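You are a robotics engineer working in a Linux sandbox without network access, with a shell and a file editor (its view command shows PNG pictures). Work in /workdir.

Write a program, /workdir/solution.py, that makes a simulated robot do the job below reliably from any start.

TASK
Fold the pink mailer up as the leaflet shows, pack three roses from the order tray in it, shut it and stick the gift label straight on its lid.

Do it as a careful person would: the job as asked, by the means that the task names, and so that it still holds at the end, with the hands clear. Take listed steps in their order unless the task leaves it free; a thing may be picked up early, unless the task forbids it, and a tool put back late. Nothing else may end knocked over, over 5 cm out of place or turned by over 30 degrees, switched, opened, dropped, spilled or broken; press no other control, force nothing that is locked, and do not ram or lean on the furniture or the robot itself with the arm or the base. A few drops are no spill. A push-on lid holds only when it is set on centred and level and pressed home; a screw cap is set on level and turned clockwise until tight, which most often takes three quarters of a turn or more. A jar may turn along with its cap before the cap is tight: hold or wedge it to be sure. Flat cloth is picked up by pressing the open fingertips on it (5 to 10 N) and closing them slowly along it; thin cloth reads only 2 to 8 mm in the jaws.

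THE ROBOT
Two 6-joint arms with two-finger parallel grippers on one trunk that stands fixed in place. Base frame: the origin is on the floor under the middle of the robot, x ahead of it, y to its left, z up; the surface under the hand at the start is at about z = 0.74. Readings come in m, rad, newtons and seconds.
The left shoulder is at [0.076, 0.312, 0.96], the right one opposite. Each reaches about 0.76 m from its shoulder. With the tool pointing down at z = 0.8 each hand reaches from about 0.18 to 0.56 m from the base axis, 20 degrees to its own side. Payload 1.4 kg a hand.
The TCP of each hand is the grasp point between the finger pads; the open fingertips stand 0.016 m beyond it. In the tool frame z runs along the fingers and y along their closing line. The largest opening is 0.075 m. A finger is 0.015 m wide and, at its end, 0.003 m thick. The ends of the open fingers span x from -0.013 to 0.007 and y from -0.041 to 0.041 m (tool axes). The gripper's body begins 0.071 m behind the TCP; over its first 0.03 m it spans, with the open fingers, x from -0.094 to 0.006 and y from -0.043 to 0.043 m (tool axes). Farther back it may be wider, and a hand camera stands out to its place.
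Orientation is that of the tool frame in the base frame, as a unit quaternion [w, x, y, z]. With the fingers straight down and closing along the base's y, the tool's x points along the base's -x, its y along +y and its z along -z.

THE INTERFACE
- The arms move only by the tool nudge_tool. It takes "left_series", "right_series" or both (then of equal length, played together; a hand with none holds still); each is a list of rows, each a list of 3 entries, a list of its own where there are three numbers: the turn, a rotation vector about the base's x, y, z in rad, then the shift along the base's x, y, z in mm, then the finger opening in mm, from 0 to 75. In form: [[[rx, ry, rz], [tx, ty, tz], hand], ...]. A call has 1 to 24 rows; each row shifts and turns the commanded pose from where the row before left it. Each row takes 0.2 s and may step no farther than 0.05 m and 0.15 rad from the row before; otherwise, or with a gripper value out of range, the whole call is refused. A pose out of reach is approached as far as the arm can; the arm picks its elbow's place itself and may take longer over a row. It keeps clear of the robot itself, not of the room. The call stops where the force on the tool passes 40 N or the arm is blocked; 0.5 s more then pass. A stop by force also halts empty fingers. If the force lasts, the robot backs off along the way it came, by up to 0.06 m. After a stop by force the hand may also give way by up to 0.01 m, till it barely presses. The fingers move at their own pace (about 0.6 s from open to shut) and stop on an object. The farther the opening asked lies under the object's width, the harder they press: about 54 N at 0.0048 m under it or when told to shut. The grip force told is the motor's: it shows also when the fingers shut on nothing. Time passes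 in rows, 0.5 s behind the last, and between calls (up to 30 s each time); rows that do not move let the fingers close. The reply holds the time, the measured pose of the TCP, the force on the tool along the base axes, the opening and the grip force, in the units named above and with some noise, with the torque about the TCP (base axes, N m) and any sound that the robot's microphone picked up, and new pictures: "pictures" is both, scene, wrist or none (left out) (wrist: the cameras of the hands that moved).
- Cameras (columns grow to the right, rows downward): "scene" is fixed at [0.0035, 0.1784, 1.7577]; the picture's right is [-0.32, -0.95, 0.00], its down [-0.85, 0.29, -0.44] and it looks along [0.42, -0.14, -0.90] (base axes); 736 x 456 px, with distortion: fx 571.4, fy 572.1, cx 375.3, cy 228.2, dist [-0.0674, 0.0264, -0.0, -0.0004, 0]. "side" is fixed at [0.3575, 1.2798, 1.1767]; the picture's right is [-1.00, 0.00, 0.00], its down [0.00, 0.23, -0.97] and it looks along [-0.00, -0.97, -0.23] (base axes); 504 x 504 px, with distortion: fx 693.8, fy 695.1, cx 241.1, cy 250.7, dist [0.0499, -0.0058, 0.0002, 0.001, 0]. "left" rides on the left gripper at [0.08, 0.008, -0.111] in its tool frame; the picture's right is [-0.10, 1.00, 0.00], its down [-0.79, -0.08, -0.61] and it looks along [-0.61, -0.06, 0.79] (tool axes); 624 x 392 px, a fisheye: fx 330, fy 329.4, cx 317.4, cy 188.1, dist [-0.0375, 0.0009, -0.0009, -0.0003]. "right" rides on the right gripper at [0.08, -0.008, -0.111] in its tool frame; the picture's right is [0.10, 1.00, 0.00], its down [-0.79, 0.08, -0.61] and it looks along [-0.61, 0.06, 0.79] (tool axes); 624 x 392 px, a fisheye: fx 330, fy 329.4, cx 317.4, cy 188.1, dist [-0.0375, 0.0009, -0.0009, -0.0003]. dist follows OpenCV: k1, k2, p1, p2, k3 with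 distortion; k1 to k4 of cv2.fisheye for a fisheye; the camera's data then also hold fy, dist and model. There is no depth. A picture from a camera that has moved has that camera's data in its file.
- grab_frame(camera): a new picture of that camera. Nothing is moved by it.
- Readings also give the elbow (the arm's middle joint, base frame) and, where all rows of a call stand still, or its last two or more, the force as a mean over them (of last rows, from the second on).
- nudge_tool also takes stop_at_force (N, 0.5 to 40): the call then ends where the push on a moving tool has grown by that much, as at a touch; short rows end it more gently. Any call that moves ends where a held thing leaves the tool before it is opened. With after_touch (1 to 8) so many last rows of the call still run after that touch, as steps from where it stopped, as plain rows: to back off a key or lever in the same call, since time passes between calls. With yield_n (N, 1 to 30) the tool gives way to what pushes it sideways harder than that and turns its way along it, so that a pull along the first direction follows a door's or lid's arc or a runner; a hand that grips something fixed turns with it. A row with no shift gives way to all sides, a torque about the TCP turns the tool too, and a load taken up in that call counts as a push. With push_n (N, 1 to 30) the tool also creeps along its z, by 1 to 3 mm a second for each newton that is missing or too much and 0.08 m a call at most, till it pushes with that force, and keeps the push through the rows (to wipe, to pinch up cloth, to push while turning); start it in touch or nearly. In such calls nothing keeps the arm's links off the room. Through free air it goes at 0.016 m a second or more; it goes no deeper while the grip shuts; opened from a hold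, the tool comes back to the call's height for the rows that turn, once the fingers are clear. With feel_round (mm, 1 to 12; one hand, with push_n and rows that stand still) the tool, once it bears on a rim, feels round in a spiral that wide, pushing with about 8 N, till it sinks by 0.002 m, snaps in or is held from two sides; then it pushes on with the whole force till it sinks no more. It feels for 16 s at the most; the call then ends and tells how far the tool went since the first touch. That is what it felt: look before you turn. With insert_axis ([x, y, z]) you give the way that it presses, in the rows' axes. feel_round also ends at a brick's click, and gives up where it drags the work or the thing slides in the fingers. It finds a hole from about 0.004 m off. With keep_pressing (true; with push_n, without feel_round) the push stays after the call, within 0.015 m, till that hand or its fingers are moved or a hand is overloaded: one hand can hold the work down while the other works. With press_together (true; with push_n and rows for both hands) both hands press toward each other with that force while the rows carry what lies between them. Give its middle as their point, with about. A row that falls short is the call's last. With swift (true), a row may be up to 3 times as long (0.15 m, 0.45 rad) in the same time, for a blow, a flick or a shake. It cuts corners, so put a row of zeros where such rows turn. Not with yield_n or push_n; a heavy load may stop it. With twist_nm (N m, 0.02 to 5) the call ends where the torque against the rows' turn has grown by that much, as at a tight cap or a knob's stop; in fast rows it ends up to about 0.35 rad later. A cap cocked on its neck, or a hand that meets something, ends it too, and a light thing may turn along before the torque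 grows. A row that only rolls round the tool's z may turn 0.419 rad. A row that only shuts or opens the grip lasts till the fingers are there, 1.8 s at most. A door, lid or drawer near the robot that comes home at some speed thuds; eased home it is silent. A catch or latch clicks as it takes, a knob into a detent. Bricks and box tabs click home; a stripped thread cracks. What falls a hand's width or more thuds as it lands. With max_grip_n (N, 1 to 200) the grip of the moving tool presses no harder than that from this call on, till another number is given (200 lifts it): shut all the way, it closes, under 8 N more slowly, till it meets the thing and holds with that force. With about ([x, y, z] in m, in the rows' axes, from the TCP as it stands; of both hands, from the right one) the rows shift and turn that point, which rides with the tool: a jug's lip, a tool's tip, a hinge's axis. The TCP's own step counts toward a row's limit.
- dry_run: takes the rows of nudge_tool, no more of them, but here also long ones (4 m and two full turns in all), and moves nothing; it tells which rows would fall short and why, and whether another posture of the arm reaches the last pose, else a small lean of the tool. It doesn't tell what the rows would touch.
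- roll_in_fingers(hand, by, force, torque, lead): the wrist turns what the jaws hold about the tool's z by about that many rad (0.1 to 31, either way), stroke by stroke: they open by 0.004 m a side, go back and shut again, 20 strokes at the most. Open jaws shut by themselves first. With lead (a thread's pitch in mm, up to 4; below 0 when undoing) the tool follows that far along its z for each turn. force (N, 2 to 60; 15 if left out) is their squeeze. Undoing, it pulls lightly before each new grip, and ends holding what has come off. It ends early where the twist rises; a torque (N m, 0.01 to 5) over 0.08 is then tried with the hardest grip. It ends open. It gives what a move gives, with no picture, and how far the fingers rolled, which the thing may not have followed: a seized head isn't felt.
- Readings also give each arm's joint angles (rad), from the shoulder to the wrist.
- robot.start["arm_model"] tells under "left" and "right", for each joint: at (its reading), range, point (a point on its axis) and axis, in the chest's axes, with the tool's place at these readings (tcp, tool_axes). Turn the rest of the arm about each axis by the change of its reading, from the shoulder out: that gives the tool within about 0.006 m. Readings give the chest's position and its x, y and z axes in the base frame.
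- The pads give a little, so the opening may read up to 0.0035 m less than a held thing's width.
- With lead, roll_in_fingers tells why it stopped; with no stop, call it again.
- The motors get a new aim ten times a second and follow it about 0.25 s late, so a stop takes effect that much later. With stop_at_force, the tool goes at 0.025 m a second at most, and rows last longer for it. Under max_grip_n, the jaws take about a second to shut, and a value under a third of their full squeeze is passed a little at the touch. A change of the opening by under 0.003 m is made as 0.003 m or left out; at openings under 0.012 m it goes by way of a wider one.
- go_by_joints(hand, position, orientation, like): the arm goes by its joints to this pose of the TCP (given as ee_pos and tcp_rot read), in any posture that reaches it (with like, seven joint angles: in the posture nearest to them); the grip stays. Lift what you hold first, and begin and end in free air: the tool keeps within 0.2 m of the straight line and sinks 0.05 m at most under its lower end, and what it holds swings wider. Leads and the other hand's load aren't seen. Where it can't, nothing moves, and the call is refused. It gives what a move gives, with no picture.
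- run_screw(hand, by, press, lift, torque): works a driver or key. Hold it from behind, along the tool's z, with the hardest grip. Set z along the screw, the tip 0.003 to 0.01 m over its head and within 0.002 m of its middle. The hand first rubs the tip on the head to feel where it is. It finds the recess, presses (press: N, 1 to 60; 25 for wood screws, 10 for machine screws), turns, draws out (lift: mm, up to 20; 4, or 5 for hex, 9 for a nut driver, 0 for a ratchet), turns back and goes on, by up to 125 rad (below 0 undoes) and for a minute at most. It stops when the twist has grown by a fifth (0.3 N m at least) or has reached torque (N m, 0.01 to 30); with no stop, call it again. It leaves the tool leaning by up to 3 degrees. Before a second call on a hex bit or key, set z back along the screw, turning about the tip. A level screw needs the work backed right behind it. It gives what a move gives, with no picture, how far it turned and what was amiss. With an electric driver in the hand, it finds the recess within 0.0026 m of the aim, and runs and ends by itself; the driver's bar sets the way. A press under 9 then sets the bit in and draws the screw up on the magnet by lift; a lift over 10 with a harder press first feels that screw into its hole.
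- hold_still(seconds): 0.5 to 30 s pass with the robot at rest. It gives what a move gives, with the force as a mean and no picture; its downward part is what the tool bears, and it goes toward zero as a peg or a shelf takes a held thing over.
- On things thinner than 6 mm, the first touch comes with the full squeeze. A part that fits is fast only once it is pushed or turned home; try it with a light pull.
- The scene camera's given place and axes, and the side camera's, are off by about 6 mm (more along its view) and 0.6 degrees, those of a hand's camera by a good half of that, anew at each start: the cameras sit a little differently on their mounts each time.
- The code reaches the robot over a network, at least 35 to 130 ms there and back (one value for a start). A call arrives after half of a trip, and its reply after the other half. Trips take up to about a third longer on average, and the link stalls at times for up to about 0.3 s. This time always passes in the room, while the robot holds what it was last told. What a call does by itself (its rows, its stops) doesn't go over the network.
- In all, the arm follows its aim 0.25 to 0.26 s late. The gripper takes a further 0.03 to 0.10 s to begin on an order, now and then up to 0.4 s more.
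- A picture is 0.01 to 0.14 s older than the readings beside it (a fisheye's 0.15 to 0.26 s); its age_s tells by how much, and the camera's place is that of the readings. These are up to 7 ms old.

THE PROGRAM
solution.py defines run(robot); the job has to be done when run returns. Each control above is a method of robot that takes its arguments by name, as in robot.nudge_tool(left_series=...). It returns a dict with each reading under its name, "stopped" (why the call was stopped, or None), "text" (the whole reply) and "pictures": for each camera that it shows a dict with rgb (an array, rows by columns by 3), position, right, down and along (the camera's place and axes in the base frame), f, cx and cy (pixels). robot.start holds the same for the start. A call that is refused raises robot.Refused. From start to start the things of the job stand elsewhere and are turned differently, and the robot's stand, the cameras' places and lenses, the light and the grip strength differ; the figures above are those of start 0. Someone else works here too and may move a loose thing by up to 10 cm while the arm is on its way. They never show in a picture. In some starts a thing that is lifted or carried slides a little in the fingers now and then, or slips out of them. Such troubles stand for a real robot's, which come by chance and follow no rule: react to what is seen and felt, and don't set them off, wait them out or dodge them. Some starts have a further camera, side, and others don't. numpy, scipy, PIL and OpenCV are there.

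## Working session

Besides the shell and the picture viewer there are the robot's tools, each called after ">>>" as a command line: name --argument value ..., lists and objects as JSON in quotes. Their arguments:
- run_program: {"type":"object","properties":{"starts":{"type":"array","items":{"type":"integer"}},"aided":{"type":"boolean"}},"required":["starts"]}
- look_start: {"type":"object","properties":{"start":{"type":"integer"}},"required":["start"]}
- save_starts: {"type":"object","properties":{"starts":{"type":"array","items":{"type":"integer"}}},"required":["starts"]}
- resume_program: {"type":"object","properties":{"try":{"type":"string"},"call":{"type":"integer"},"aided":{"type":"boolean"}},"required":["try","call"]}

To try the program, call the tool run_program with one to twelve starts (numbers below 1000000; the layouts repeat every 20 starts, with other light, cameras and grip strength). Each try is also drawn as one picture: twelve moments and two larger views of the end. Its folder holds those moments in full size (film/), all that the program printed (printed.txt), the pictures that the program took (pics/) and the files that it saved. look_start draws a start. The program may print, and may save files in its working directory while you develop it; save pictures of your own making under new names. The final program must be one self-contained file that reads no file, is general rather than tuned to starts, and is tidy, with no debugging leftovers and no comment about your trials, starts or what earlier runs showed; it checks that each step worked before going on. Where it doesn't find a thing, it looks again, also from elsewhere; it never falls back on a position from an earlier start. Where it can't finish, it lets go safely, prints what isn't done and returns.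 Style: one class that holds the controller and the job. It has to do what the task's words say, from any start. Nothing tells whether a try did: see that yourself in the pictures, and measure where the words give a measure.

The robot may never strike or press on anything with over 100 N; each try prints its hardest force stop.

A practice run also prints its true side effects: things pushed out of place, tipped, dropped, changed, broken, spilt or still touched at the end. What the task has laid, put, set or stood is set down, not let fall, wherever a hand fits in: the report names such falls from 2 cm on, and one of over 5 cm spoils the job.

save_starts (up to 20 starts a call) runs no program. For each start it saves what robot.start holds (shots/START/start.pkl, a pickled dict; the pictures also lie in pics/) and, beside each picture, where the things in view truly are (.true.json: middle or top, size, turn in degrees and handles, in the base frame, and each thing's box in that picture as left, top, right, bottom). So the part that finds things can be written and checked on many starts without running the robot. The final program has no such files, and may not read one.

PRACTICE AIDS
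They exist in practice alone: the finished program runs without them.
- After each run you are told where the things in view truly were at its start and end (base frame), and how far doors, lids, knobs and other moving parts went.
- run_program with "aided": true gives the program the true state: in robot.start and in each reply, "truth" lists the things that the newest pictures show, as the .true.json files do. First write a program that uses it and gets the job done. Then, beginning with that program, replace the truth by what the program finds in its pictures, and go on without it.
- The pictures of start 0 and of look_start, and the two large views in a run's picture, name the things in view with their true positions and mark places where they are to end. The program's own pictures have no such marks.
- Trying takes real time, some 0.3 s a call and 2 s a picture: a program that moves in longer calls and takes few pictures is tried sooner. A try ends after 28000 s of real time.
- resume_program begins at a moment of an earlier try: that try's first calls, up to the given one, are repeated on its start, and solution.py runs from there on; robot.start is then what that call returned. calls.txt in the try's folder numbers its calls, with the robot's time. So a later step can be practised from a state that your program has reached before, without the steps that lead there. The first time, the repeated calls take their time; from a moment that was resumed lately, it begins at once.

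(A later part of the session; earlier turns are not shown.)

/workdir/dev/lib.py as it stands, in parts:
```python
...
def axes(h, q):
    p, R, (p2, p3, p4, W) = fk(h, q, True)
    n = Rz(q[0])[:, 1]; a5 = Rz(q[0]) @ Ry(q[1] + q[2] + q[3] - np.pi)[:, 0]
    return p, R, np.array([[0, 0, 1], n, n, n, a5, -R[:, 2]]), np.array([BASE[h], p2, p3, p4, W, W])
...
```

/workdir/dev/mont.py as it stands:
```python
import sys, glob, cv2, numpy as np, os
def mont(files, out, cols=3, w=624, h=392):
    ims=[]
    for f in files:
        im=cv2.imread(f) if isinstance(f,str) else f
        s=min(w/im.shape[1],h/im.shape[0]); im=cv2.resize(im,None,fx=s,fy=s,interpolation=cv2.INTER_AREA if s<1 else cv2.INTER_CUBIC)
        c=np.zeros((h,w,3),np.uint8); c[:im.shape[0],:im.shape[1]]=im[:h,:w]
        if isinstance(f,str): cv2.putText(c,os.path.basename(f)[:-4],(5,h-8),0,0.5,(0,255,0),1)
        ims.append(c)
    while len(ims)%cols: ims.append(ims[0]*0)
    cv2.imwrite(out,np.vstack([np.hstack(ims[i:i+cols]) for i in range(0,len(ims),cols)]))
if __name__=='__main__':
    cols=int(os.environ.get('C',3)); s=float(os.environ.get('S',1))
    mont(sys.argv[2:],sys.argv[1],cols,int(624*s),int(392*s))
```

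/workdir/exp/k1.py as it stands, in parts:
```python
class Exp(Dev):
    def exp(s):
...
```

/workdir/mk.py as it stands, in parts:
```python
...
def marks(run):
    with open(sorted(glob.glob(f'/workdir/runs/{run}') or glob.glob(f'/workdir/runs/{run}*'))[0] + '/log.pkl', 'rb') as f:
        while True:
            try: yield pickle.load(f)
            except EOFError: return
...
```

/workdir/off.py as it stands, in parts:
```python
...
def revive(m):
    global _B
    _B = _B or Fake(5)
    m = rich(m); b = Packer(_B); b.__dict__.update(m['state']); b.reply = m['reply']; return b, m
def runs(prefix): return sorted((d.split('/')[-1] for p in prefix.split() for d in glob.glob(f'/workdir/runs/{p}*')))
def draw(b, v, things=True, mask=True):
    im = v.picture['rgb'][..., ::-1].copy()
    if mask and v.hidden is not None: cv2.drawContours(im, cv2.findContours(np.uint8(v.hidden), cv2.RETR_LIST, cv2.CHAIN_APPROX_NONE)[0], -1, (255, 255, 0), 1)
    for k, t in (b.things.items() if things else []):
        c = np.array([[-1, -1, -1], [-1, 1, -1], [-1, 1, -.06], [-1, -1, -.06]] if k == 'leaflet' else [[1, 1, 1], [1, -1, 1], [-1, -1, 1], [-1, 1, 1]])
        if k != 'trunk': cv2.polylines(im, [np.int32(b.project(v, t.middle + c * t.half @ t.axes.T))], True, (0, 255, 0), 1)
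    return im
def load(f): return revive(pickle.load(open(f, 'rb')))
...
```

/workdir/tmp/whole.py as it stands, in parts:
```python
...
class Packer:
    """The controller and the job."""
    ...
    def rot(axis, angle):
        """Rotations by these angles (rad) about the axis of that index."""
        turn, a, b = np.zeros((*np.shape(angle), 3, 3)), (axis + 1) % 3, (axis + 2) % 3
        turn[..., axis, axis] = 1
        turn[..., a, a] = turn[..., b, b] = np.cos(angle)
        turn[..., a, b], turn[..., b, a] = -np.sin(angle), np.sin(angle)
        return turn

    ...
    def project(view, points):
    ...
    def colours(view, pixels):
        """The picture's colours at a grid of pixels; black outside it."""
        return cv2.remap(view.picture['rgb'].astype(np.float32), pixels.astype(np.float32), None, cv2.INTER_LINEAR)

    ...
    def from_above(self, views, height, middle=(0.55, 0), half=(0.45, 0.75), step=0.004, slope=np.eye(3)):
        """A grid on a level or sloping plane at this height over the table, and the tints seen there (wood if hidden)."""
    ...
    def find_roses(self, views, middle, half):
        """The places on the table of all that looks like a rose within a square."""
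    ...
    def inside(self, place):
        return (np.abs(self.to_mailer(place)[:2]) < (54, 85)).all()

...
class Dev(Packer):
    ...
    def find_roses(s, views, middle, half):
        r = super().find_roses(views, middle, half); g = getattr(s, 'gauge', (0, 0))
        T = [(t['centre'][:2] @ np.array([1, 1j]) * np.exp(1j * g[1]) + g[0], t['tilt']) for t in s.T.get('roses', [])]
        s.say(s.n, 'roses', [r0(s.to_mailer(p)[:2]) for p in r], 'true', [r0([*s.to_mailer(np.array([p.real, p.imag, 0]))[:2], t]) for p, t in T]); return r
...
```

View /workdir/start0/pics/000_scene.png

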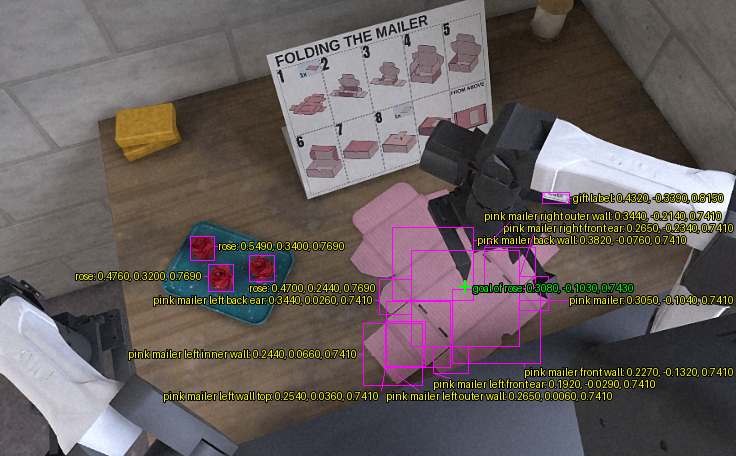

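```bash
cd /workdir && ls dev pics | head -60; ls tmp/*.png | head -30
```

```text
dev:
cal_states.pkl
calib.py
ctl.py
e1.py
e2.py
e3.py
e4.py
e5.py
jerr.py
lib.py
lib0.py
mk.py
mont.py
vis.py

pics:
tmp/a.png
tmp/b.png
tmp/sc0.png
tmp/sc12.png
tmp/sc18.png
tmp/sc6.png
```

```bash
cd /workdir && cat > tmp/lf.py <<'EOF'
from off import *
best=[]
for r in runs('081')[:6]:
    for m in marks(r):
        if m['tag'] not in ('fit','at'): continue
        if m['n']%3: continue
        b,m=revive(m)
        L=b.things['leaflet']
        for v in (m.get('views') or [m['view']]):
            if v.picture['model']!='fisheye': continue
            p=L.middle+L.axes@[-0.1,-0.165,-0.3+0.06]
            d=np.linalg.norm(p-v.position); px=b.project(v,p)
            if 60<px[0]<560 and 40<px[1]<350 and not v.hidden[int(px[1]),int(px[0])]:
                y,z=np.meshgrid(np.linspace(0.06,-0.215,550),np.linspace(0.15,0,300))
                P=L.middle+np.dstack([0*y-0.1,y,z-0.3])@L.axes.T
                best.append((d/abs((p-v.position)@L.axes[:,0]/d),b.colours(v,b.project(v,P))[...,::-1].astype(np.uint8)))
best.sort(key=lambda x:x[0])
print([round(x[0],2) for x in best[:20]])
mont([x[1] for x in best[:6]],'tmp/a.png',2,550,300)
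EOF
./py tmp/lf.py
```

```text
[np.float64(0.4), np.float64(0.4), np.float64(0.42), np.float64(0.47), np.float64(0.47), np.float64(0.47), np.float64(0.47), np.float64(0.47), np.float64(0.48), np.float64(0.52), np.float64(0.52), np.float64(0.52), np.float64(0.53), np.float64(0.53), np.float64(0.53), np.float64(0.53), np.float64(0.54), np.float64(0.55), np.float64(0.55), np.float64(0.55)]
```

View /workdir/tmp/a.png

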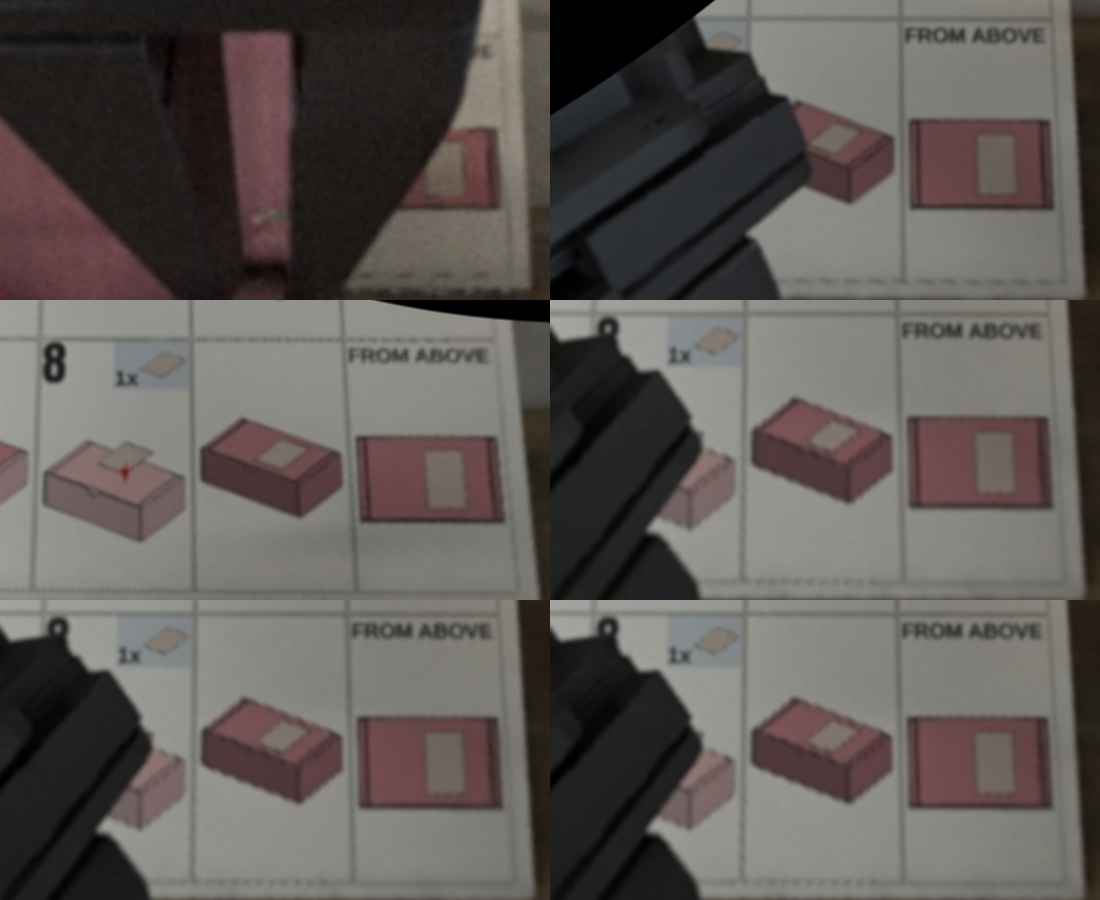

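```bash
cd /workdir && cat > tmp/lf.py <<'EOF'
from off import *
ims=[]
for r in runs('076 078 081'):
    k=0
    for m in marks(r):
        if m['tag']!='survey': continue
        k+=1
        if k<2: continue
        b,m=revive(m); L=b.things['leaflet']; v=m['views'][0]
        y,z=np.meshgrid(np.linspace(-0.1,-0.225,200),np.linspace(0.12,0.01,170))
        P=L.middle+np.dstack([0*y-0.1,y,z-0.3])@L.axes.T
        im=b.colours(v,b.project(v,P))[...,::-1].astype(np.uint8).copy(); cv2.putText(im,r[9:],(5,20),0,.6,(0,0,255),2); ims.append(im); break
mont(ims,'tmp/a.png',6,200,170)
EOF
./py tmp/lf.py
```

```text
(no output)
```

View /workdir/tmp/a.png

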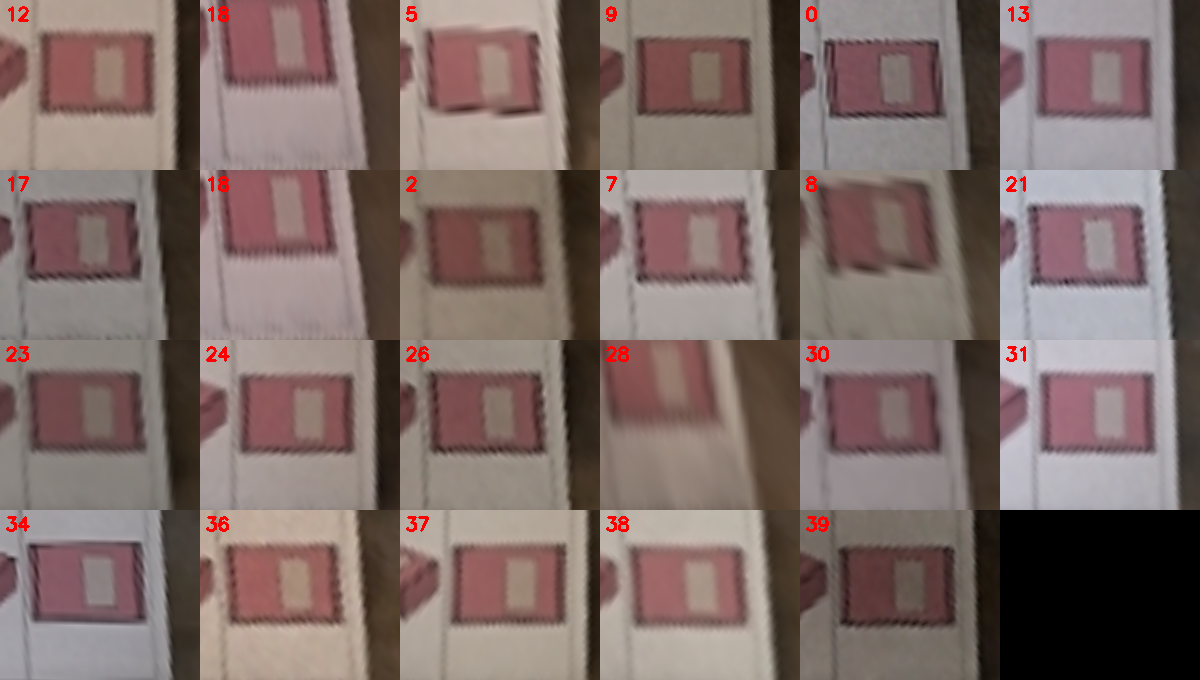

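```bash
cd /workdir && cat > tmp/ro.py <<'EOF'
from off import *
ims=[]
for f in sorted(glob.glob('tmp/ros/*.pkl')):
    b,m=load(f); v=m['view']
    pts,t=b.from_above([v],0.035,b.origin,(0.075,0.1),0.001,b.rot(2,b.yaw))
    rgb=b.colours(v,b.project(v,pts))
    g=b.gauge; T=[(x['centre'][:2]@np.array([1,1j])*np.exp(1j*g[1])+g[0]) for x in b.T.get('roses',[])]
    T=[np.array([p.real,p.imag,.74]) for p in T]; T=[p for p in T if b.inside(p)]
    d=np.min([np.linalg.norm((pts-p)[...,:2],axis=2) for p in T],0) if T else np.ones(pts.shape[:2])
    fl=t['flush']; r,gg,bb=np.moveaxis(np.log(rgb+4),-1,0)
    ins=(d<0.016); out=(d>0.036)&(fl>0.25)
    print(f[12:-4],len(T),'rose',np.round(np.percentile(fl[ins],[5,25,50]),2)*100,'card',np.round(np.percentile(fl[out],[10,50,90,99]),2)*100,'r-b',np.percentile((r-bb)[ins],[5,25,50])*100,np.percentile((r-bb)[out],[10,50,90,99])*100)
    ims.append(np.hstack([rgb[...,::-1],np.dstack([np.clip(fl*100,0,255)]*3)]).astype(np.uint8))
mont(ims,'tmp/a.png',5,300,200)
EOF
./py tmp/ro.py
```

```text
start21_396 1 rose [131. 164. 189.] card [44. 50. 60. 87.] r-b [ 82.6 102.8 113.7] [10.6 28.3 35.9 41.8]
start21_419 2 rose [117. 164. 189.] card [ 42.  52.  88. 105.] r-b [ 71.5  99.7 112. ] [ 9.1 29.5 45.1 59.9]
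start21_446 3 rose [117. 167. 193.] card [ 44.  50.  88. 111.] r-b [ 79.  101.6 113.6] [10.9 31.8 49.6 66.6]
start24_406 1 rose [118. 174. 201.] card [50. 59. 70. 98.] r-b [ 89.3 123.8 138.2] [32.2 53.5 61.9 76.6]
start24_429 2 rose [135. 177. 207.] card [ 50.  61.  94. 117.] r-b [102.5 126.8 142.2] [31.7 56.  72.6 91.6]
start26_407 1 rose [131. 179. 203.] card [41. 45. 67. 93.] r-b [ 92.7 118.2 130. ] [25.3 29.9 49.8 64. ]
start26_433 2 rose [120. 172. 201.] card [ 42.  46.  81. 105.] r-b [ 85.6 116.9 130. ] [26.2 30.4 62.  79.1]
start26_456 3 rose [ 38. 168. 195.] card [43. 46. 58. 81.] r-b [ 58.4 112.4 124.8] [26.7 30.  46.7 68. ]
start28_397 1 rose [143. 181. 203.] card [47. 56. 80. 98.] r-b [102.  119.9 131. ] [29.6 38.1 59.4 69.6]
start28_419 2 rose [129. 172. 199.] card [ 46.  59.  93. 114.] r-b [ 95.9 119.4 132.3] [29.3 38.5 67.9 84.6]
start30_387 1 rose [121. 173. 198.] card [46. 52. 61. 96.] r-b [ 73.3  98.2 111.2] [ 6.7 20.3 36.  43.3]
start30_410 2 rose [120. 167. 194.] card [ 45.  52.  83. 112.] r-b [ 73.2  98.8 111. ] [ 7.6 22.  40.1 56.9]
start30_432 3 rose [112. 163. 190.] card [ 45.  52.  79. 115.] r-b [ 66.   97.7 110.4] [ 8.9 24.4 40.3 60.2]
start36_403 1 rose [118. 171. 198.] card [ 43.  51.  83. 103.] r-b [ 73.2 102.2 117.7] [13.5 29.6 48.9 60.9]
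start36_419 1 rose [114. 164. 192.] card [ 41.  51.  82. 100.] r-b [ 70.5 103.3 117.3] [12.6 31.4 48.1 57.5]
start36_442 2 rose [129. 171. 197.] card [ 42.  52.  90. 108.] r-b [ 83.  103.6 117.5] [16.6 36.7 56.6 70.6]
start36_465 3 rose [106. 162. 190.] card [ 41.  49.  92. 116.] r-b [ 70.4  99.1 113.2] [16.  32.7 63.2 74. ]
start37_366 1 rose [127. 164. 190.] card [41. 47. 57. 77.] r-b [ 85.4 106.4 117.8] [14.8 22.7 41.  53. ]
start37_388 2 rose [104. 164. 190.] card [ 43.  50.  89. 107.] r-b [ 74.4 110.4 124. ] [25.1 43.1 65.  84.7]
start37_414 3 rose [109. 161. 188.] card [ 41.  49.  92. 114.] r-b [ 79.9 108.9 122.9] [23.9 39.6 66.8 87.9]
start39_378 1 rose [146. 187. 210.] card [48. 52. 71. 98.] r-b [102.4 120.7 134.1] [25.4 32.2 42.3 64.9]
start39_401 2 rose [107. 173. 201.] card [ 46.  52.  85. 107.] r-b [ 78.3 114.2 126.4] [22.4 32.5 57.2 70.6]
start39_428 3 rose [134. 182. 208.] card [ 47.  50.  87. 123.] r-b [ 93.2 117.2 129.2] [25.4 32.8 58.  80.4]
```

View /workdir/tmp/a.png

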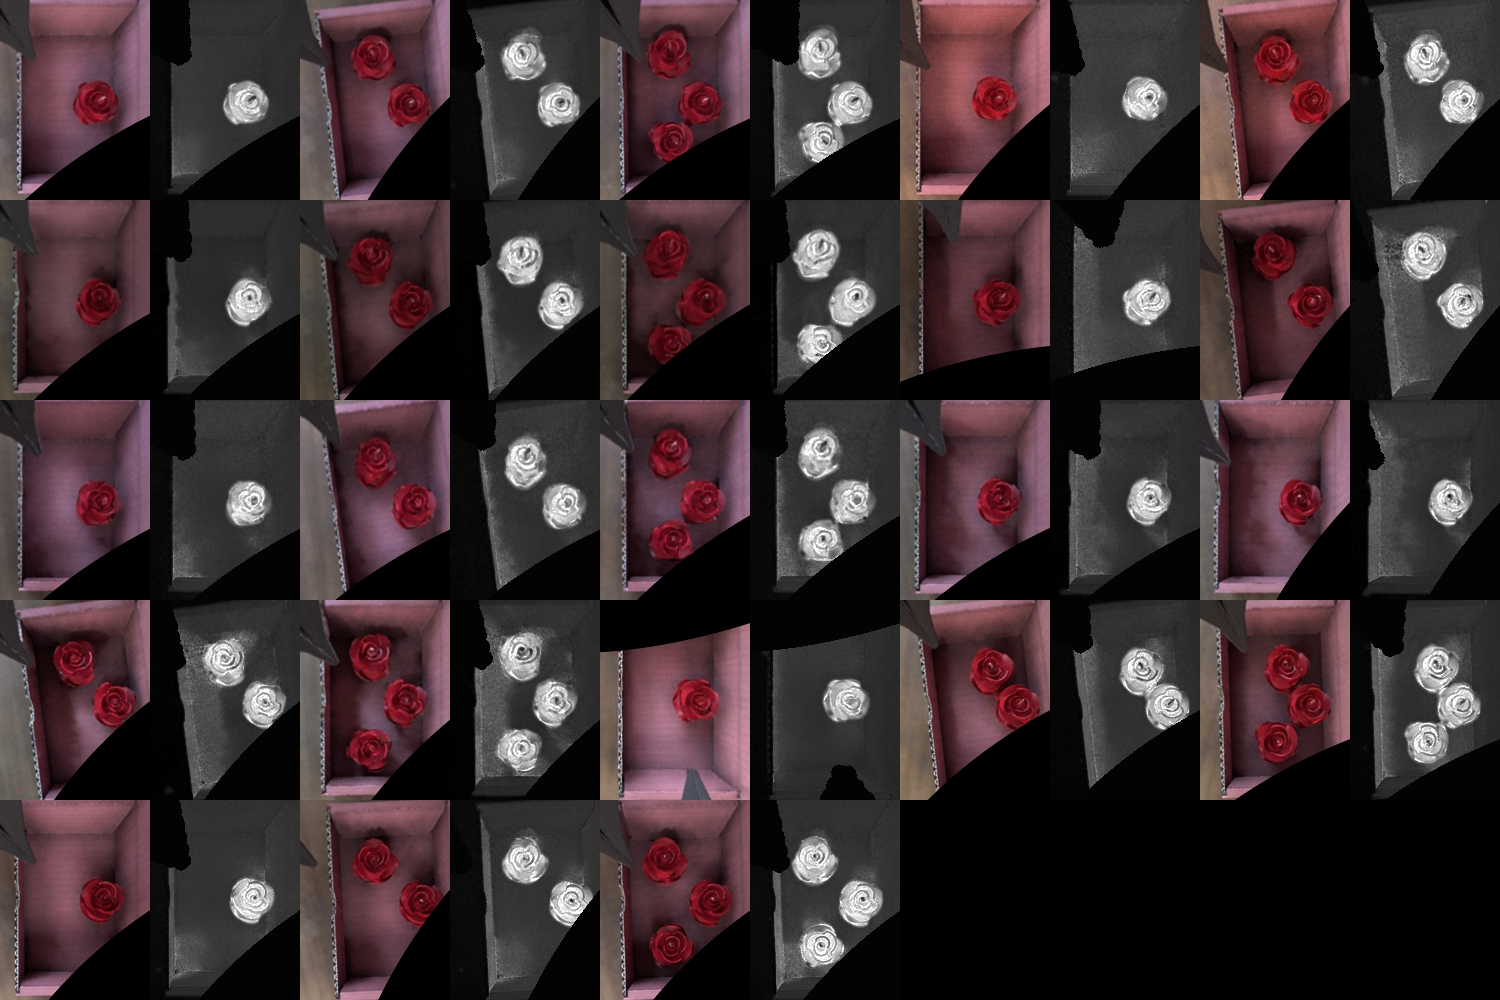

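```bash
cd /workdir && cat > tmp/ro2.py <<'EOF'
from off import *
import off
old=Packer.tints
S=[]
for r in runs('076 078 081'):
    k=0
    for m in marks(r):
        if m['tag']=='survey':
            k+=1
            if k==2: S.append(('scene',r,m))
        if m['tag']=='at' and m['who'] in('seek_roses','pack_rose'): S.append((m['who'],r,m))
for th in (0.85,1.15,1.3,1.45):
    Packer.tints=staticmethod(lambda rgb:{**old(rgb),'red':old(rgb)['flush']>th})
    res={}
    for who,r,m in S:
        b,m=revive(m); v=m['views'][0] if who=='scene' else m['view']
        g=b.gauge; T=[(x['centre'][:2]@np.array([1,1j])*np.exp(1j*g[1])+g[0]) for x in b.T.get('roses',[])]
        T=[np.array([p.real,p.imag,.74]) for p in T]; T=[p for p in T if who=='scene' or b.inside(p)==(who=='pack_rose')]
        P=b.find_roses([v],b.origin,0.11) if who=='pack_rose' else b.find_roses([v],b.things['tray'].middle,.14)
        P=[p for p in P if who=='scene' or b.inside(p)==(who=='pack_rose')]
        if len(P)!=len(T): print('  ',th,who,r,m['n'],len(P),len(T))
        res.setdefault(who,[]).extend(min(np.linalg.norm(p-t) for p in P)*1000 for t in T if P)
    print(th,{k:np.percentile(v,[50,90,100]) for k,v in res.items()})
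EOF
./py tmp/ro2.py
```

```text
   0.85 seek_roses 076_start5 355 2 3
   0.85 seek_roses 076_start9 400 1 2
   0.85 seek_roses 076_start9 417 0 1
   0.85 pack_rose 076_start9 436 4 3
   0.85 seek_roses 078_start0 393 2 3
   0.85 seek_roses 078_start0 419 1 2
   0.85 seek_roses 078_start0 441 0 1
   0.85 pack_rose 078_start0 459 4 3
   0.85 pack_rose 078_start2 443 5 3
   0.85 seek_roses 078_start7 384 2 3
   0.85 seek_roses 078_start7 410 1 2
   0.85 seek_roses 078_start7 435 0 1
   0.85 seek_roses 081_start21 381 2 3
   0.85 seek_roses 081_start21 406 1 2
   0.85 seek_roses 081_start21 429 0 1
   0.85 seek_roses 081_start24 392 2 3
   0.85 pack_rose 081_start24 406 2 1
   0.85 seek_roses 081_start24 416 1 2
   0.85 pack_rose 081_start24 429 3 2
   0.85 seek_roses 081_start28 382 2 3
   0.85 seek_roses 081_start28 406 1 2
   0.85 pack_rose 081_start28 419 3 2
   0.85 seek_roses 081_start30 372 2 3
   0.85 pack_rose 081_start36 442 3 2
   0.85 pack_rose 081_start36 465 4 3
   0.85 seek_roses 081_start37 352 2 3
   0.85 seek_roses 081_start37 375 1 2
   0.85 seek_roses 081_start37 397 0 1
   0.85 seek_roses 081_start39 363 2 3
   0.85 seek_roses 081_start39 388 1 2
   0.85 seek_roses 081_start39 411 0 1
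   0.85 pack_rose 081_start39 428 4 3
0.85 {'scene': array([4.2, 7.2, 9.5]), 'seek_roses': array([  3.3,  75.3, 124.4]), 'pack_rose': array([ 2.5,  5.4, 21.2])}
   1.15 seek_roses 076_start5 355 2 3
   1.15 seek_roses 076_start9 400 1 2
   1.15 seek_roses 076_start9 417 0 1
   1.15 seek_roses 078_start0 393 2 3
   1.15 seek_roses 078_start0 419 1 2
   1.15 seek_roses 078_start0 441 0 1
   1.15 seek_roses 078_start7 384 2 3
   1.15 seek_roses 078_start7 410 1 2
   1.15 seek_roses 078_start7 435 0 1
   1.15 seek_roses 081_start21 381 2 3
   1.15 seek_roses 081_start21 406 1 2
   1.15 seek_roses 081_start21 429 0 1
   1.15 seek_roses 081_start24 392 2 3
   1.15 seek_roses 081_start24 416 1 2
   1.15 seek_roses 081_start28 382 2 3
   1.15 seek_roses 081_start28 406 1 2
   1.15 seek_roses 081_start30 372 2 3
   1.15 seek_roses 081_start30 420 0 1
   1.15 seek_roses 081_start37 352 2 3
   1.15 seek_roses 081_start37 375 1 2
   1.15 seek_roses 081_start37 397 0 1
   1.15 seek_roses 081_start39 363 2 3
   1.15 seek_roses 081_start39 388 1 2
   1.15 seek_roses 081_start39 411 0 1
1.15 {'scene': array([ 4.2,  7.8, 11.6]), 'seek_roses': array([  3.5,  75.3, 123. ]), 'pack_rose': array([2.6, 4.6, 7.9])}
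   1.3 seek_roses 076_start5 355 2 3
   1.3 seek_roses 076_start9 400 1 2
   1.3 seek_roses 076_start9 417 0 1
   1.3 seek_roses 078_start0 393 2 3
   1.3 seek_roses 078_start0 419 1 2
   1.3 seek_roses 078_start0 441 0 1
   1.3 seek_roses 078_start7 384 2 3
   1.3 seek_roses 078_start7 410 1 2
   1.3 seek_roses 078_start7 435 0 1
   1.3 seek_roses 081_start21 381 2 3
   1.3 seek_roses 081_start21 406 1 2
   1.3 seek_roses 081_start21 429 0 1
   1.3 seek_roses 081_start24 392 2 3
   1.3 seek_roses 081_start24 416 1 2
   1.3 seek_roses 081_start28 382 2 3
   1.3 seek_roses 081_start28 406 0 2
   1.3 seek_roses 081_start30 372 2 3
   1.3 seek_roses 081_start30 420 0 1
   1.3 seek_roses 081_start37 352 2 3
   1.3 seek_roses 081_start37 375 1 2
   1.3 seek_roses 081_start37 397 0 1
   1.3 seek_roses 081_start39 363 2 3
   1.3 seek_roses 081_start39 388 1 2
   1.3 seek_roses 081_start39 411 0 1
1.3 {'scene': array([ 4.2,  7.4, 11.6]), 'seek_roses': array([  3.8,  75.2, 123.5]), 'pack_rose': array([2.8, 4.9, 7.4])}
   1.45 seek_roses 076_start5 355 2 3
   1.45 seek_roses 076_start9 400 1 2
   1.45 seek_roses 076_start9 417 0 1
   1.45 seek_roses 078_start0 393 2 3
   1.45 seek_roses 078_start0 419 1 2
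   1.45 seek_roses 078_start0 441 0 1
   1.45 seek_roses 078_start7 384 2 3
   1.45 seek_roses 078_start7 410 1 2
   1.45 seek_roses 078_start7 435 0 1
   1.45 seek_roses 081_start21 381 2 3
   1.45 seek_roses 081_start21 406 1 2
   1.45 seek_roses 081_start21 429 0 1
   1.45 scene 081_start23 107 2 3
   1.45 seek_roses 081_start24 392 2 3
   1.45 seek_roses 081_start24 416 1 2
   1.45 seek_roses 081_start28 382 2 3
   1.45 seek_roses 081_start28 406 0 2
   1.45 seek_roses 081_start30 372 2 3
   1.45 seek_roses 081_start30 420 0 1
   1.45 seek_roses 081_start37 352 2 3
   1.45 seek_roses 081_start37 375 1 2
   1.45 seek_roses 081_start37 397 0 1
   1.45 scene 081_start38 106 1 3
   1.45 seek_roses 081_start39 363 2 3
   1.45 seek_roses 081_start39 388 1 2
   1.45 seek_roses 081_start39 411 0 1
1.45 {'scene': array([  4.4,   8.1, 125.6]), 'seek_roses': array([  4.4,  75.2, 124.8]), 'pack_rose': array([3. , 5.1, 7.4])}
```

```bash
cd /workdir && grep -n roses runs/081_start21/log.txt runs/081_start28/log.txt | cut -c1-200; cat > tmp/ro3.py <<'EOF'
from off import *
ims=[]
for r in runs('081_start21 081_start28 081_start37 081_start30'):
    for m in marks(r):
        if m['tag']=='at' and m['who'] in('seek_roses',):
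            b,m=revive(m); ims.append(draw(b,m['view']))
mont(ims,'tmp/a.png',3,437,274)
EOF
./py tmp/ro3.py
```

```text
runs/081_start21/log.txt:2:3 roses ['[144,277]', '[171,349]', '[70,278]'] true ['[67,280,0]', '[143,279,0]', '[169,351,0]']
runs/081_start21/log.txt:13:107 roses ['[68,275]', '[168,345]', '[143,275]'] true ['[71,277,0]', '[147,276,0]', '[173,348,0]']
runs/081_start21/log.txt:159:378 LOOK pack_roses  => ok 0.01/0 [-1,-1,0]
runs/081_start21/log.txt:161:381 roses ['[20,314]', '[33,385]'] true ['[-53,304,0]', '[22,313,0]', '[39,387,0]']
runs/081_start21/log.txt:170:403 roses ['[20,3]'] true ['[22,1,0]', '[22,313,0]', '[-54,304,0]']
runs/081_start21/log.txt:172:406 roses ['[20,314]'] true ['[22,1,0]', '[22,313,0]', '[-54,304,0]']
runs/081_start21/log.txt:181:426 roses ['[-9,-50]', '[21,1]'] true ['[22,1,0]', '[-8,-50,0]', '[-101,288,0]']
runs/081_start21/log.txt:183:429 roses [] true ['[22,1,0]', '[-8,-50,0]', '[-101,288,0]']
runs/081_start21/log.txt:185:431 roses ['[-10,-50]', '[19,2]', '[-104,285]'] true ['[22,1,0]', '[-8,-50,0]', '[-101,288,0]']
runs/081_start21/log.txt:187:434 roses ['[-102,287]'] true ['[22,1,0]', '[-8,-50,0]', '[-101,288,0]']
runs/081_start21/log.txt:198:452 roses ['[-9,-46]', '[20,3]', '[-13,38]'] true ['[22,1,0]', '[-8,-49,0]', '[-7,39,0]']
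runs/081_start21/log.txt:199:453 pack_roses l [-36,202,180] d=[-2,0,0] F=[4,1,0] g=0.0 
runs/081_start21/log.txt:200:===== pack_roses 453 864.3
runs/081_start28/log.txt:2:3 roses ['[6,281]', '[36,351]', '[-20,403]'] true ['[-3,279,0]', '[-28,402,0]', '[28,349,0]']
runs/081_start28/log.txt:17:107 roses ['[1,279]', '[32,348]', '[-25,400]'] true ['[1,279,0]', '[-26,401,0]', '[30,350,0]']
runs/081_start28/log.txt:171:379 LOOK pack_roses  => ok 0.01/0 [0,0,0]
runs/081_start28/log.txt:173:382 roses ['[166,309]', '[148,379]'] true ['[104,266,0]', '[148,383,0]', '[167,309,0]']
runs/081_start28/log.txt:185:403 roses ['[21,1]'] true ['[23,1,0]', '[149,383,0]', '[104,266,0]']
runs/081_start28/log.txt:187:406 roses ['[141,373]'] true ['[23,1,0]', '[149,383,0]', '[104,266,0]']
runs/081_start28/log.txt:197:426 roses ['[-27,-47]', '[24,-1]', '[4,-62]'] true ['[22,1,0]', '[-10,-53,0]', '[61,270,0]']
runs/081_start28/log.txt:198:427 pack_roses l [-60,197,179] d=[0,3,-1] F=[2,0,0] g=0.0 
runs/081_start28/log.txt:199:===== pack_roses 427 829.5
```

View /workdir/tmp/a.png

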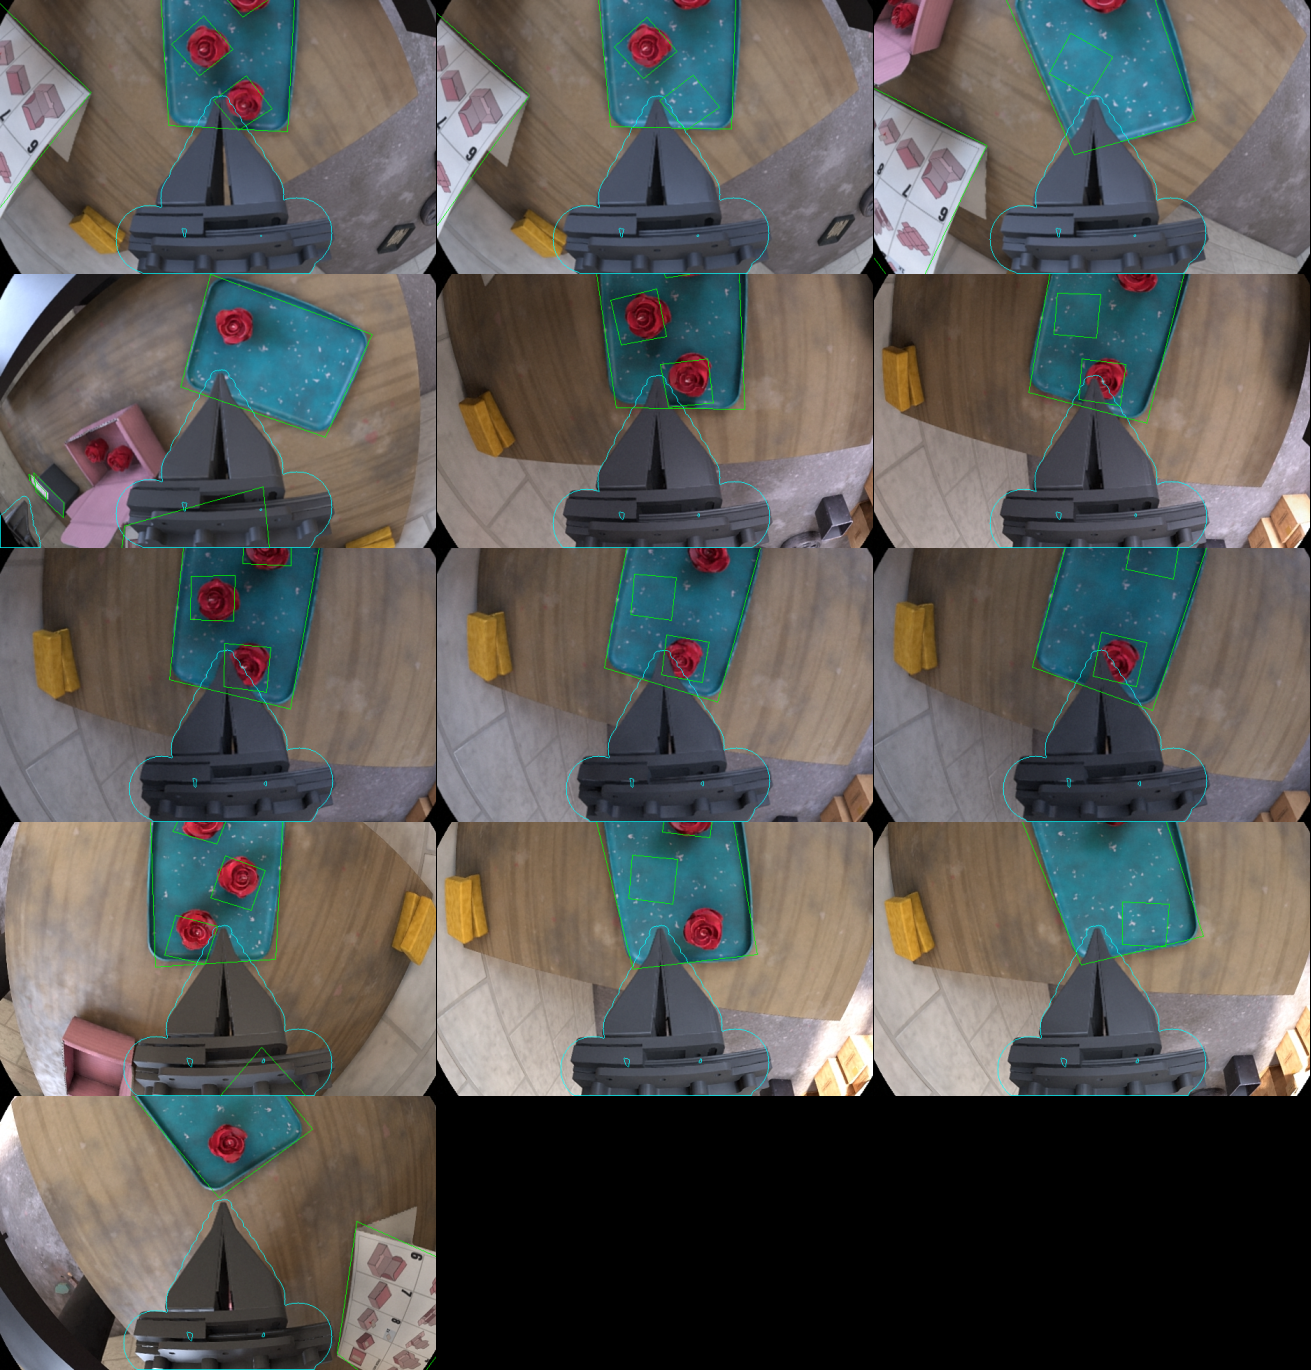

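```bash
cd /workdir && cat > tmp/la.py <<'EOF'
from off import *
ims=[]
for r in ('21','30','36','37'):
    fs=sorted(glob.glob(f'tmp/lab/081_start{r}*'))
    for f in (fs[0],fs[3],fs[5]):
        b,m=load(f); ims.append(draw(b,m['view'],things=False))
mont(ims,'tmp/a.png',3,468,294)
EOF
./py tmp/la.py; for r in 24 28 36 37 39; do echo == $r; sed -n '/===== shut_mailer/,$p' runs/081_start$r/log.txt | grep 'label=' | sed 's/F=.*label=/ /' | cut -c1-100; done
```

```text
== 24
606 take_label r [84,-313,83] d=[2,0,2]  [104,-296,83,36,1]
607 take_label r [91,-306,154] d=[0,0,-1]  [107,-292,139,37,39]
608 travel fw=89 label=[2,-16,112,1,39]
609 travel label=[2,-16,112,0,39]
612 stick_label r [-20,-19,98] d=[-3,-1,-2]  [2,-16,82,-1,37]
615 stick_label r [-19,-18,92] d=[-2,0,-1]  [6,-15,79,-2,31]
618 stick_label r [-22,-18,79] d=[-1,0,-1]  [5,-14,73,-2,19]
621 stick_label r [-24,-18,73] d=[0,0,4]  [4,-14,70,-2,13]
624 travel box=[0,0,-1] label=[4,-14,70,-1,10]
625 play l [23,-13,64] d=[1,5,1]  [3,-13,69,-1,14]
626 stick_label r [-55,-18,77] d=[-2,0,1]  [1,-14,59,-1,2]
629 stick_label l [24,-16,69] d=[2,2,-2]  [1,-14,58,-1,3]
== 28
620 take_label r [22,-244,86] d=[0,2,5]  [43,-227,83,40,2]
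621 take_label r [32,-238,156] d=[1,0,1]  [49,-225,138,40,39]
622 travel fw=89 label=[2,-20,112,0,39]
623 settle r [-17,-17,130] d=[1,1,2]  [6,-17,113,0,38]
627 stick_label r [-17,-18,99] d=[0,0,-1]  [6,-17,83,0,39]
630 stick_label r [-16,-17,93] d=[1,1,0]  [9,-17,80,0,32]
633 stick_label r [-20,-16,83] d=[1,2,3]  [8,-16,75,1,22]
636 stick_label r [-23,-16,73] d=[1,2,4]  [7,-16,70,1,10]
640 play l [24,-12,67] d=[2,6,4]  [7,-16,69,1,14]
641 stick_label r [-57,-20,73] d=[-4,-2,-3]  [5,-15,59,1,3]
642 travel label=[5,-15,59,1,2]
643 stick_label l [26,-16,72] d=[4,2,1]  [5,-15,58,1,3]
== 36
656 take_label r [142,-253,84] d=[0,1,3]  [165,-241,83,30,2]
657 take_label r [152,-247,153] d=[-1,1,-2]  [169,-239,138,29,39]
658 travel bw=91 fw=89 l=92 label=[1,-20,114,-1,39]
659 travel box=[0,-1,-1] bw=92 label=[1,-20,114,0,39]
662 stick_label r [-19,-19,100] d=[-2,-1,0]  [1,-20,84,0,40]
665 stick_label r [-19,-19,95] d=[-2,-1,2]  [2,-20,81,-1,35]
668 stick_label r [-21,-19,82] d=[0,-1,2]  [3,-20,75,-1,23]
671 stick_label r [-25,-20,70] d=[-1,-2,1]  [1,-21,69,0,7]
674 travel box=[0,-1,-1] label=[1,-20,69,0,8]
675 play l [24,-16,65] d=[2,2,2]  [1,-20,69,0,15]
676 stick_label r [-51,-16,85] d=[2,2,9]  [-1,-21,59,0,3]
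679 stick_label l [21,-15,65] d=[-1,3,-6]  [-2,-21,58,0,3]
== 37
601 take_label r [130,-268,83] d=[1,1,2]  [151,-264,83,16,3]
602 take_label r [141,-267,153] d=[1,0,-2]  [157,-263,138,15,39]
603 travel fw=89 label=[0,-19,111,-1,39]
604 travel label=[0,-19,112,-1,39]
607 stick_label r [-18,-18,98] d=[-1,0,-2]  [2,-17,83,0,39]
610 stick_label r [-17,-18,92] d=[0,0,-1]  [5,-18,80,0,32]
613 stick_label r [-20,-19,78] d=[1,-1,-2]  [5,-19,73,1,19]
616 stick_label r [-22,-19,71] d=[2,-1,2]  [3,-18,69,0,8]
619 travel label=[3,-18,69,1,9]
620 play l [18,-16,64] d=[-4,2,1]  [3,-18,69,1,13]
621 stick_label r [-54,-20,75] d=[-1,-2,-1]  [1,-18,61,1,6]
623 travel label=[1,-18,60,1,5]
624 stick_label l [24,-19,72] d=[2,-1,1]  [1,-18,58,1,3]
== 39
610 take_label r [58,-264,84] d=[2,0,3]  [84,-262,83,7,0]
611 take_label r [68,-261,157] d=[0,1,2]  [90,-261,140,7,39]
612 travel bw=91 fw=89 l=91 label=[2,-18,113,1,37]
613 travel label=[3,-16,112,0,37]
616 stick_label r [-16,-14,102] d=[1,4,2]  [4,-15,84,1,37]
619 stick_label r [-17,-14,95] d=[0,4,2]  [6,-13,80,0,31]
622 stick_label r [-20,-14,82] d=[1,4,2]  [5,-14,74,0,19]
625 stick_label r [-21,-13,74] d=[3,5,5]  [4,-13,69,0,9]
628 travel label=[4,-13,68,0,8]
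629 play l [21,-18,62] d=[-1,0,-1]  [4,-13,68,0,9]
630 stick_label r [-52,-17,76] d=[1,1,0]  [2,-13,62,0,8]
632 travel label=[2,-13,61,0,6]
633 stick_label l [25,-21,77] d=[3,-3,6]  [2,-13,58,0,3]
```

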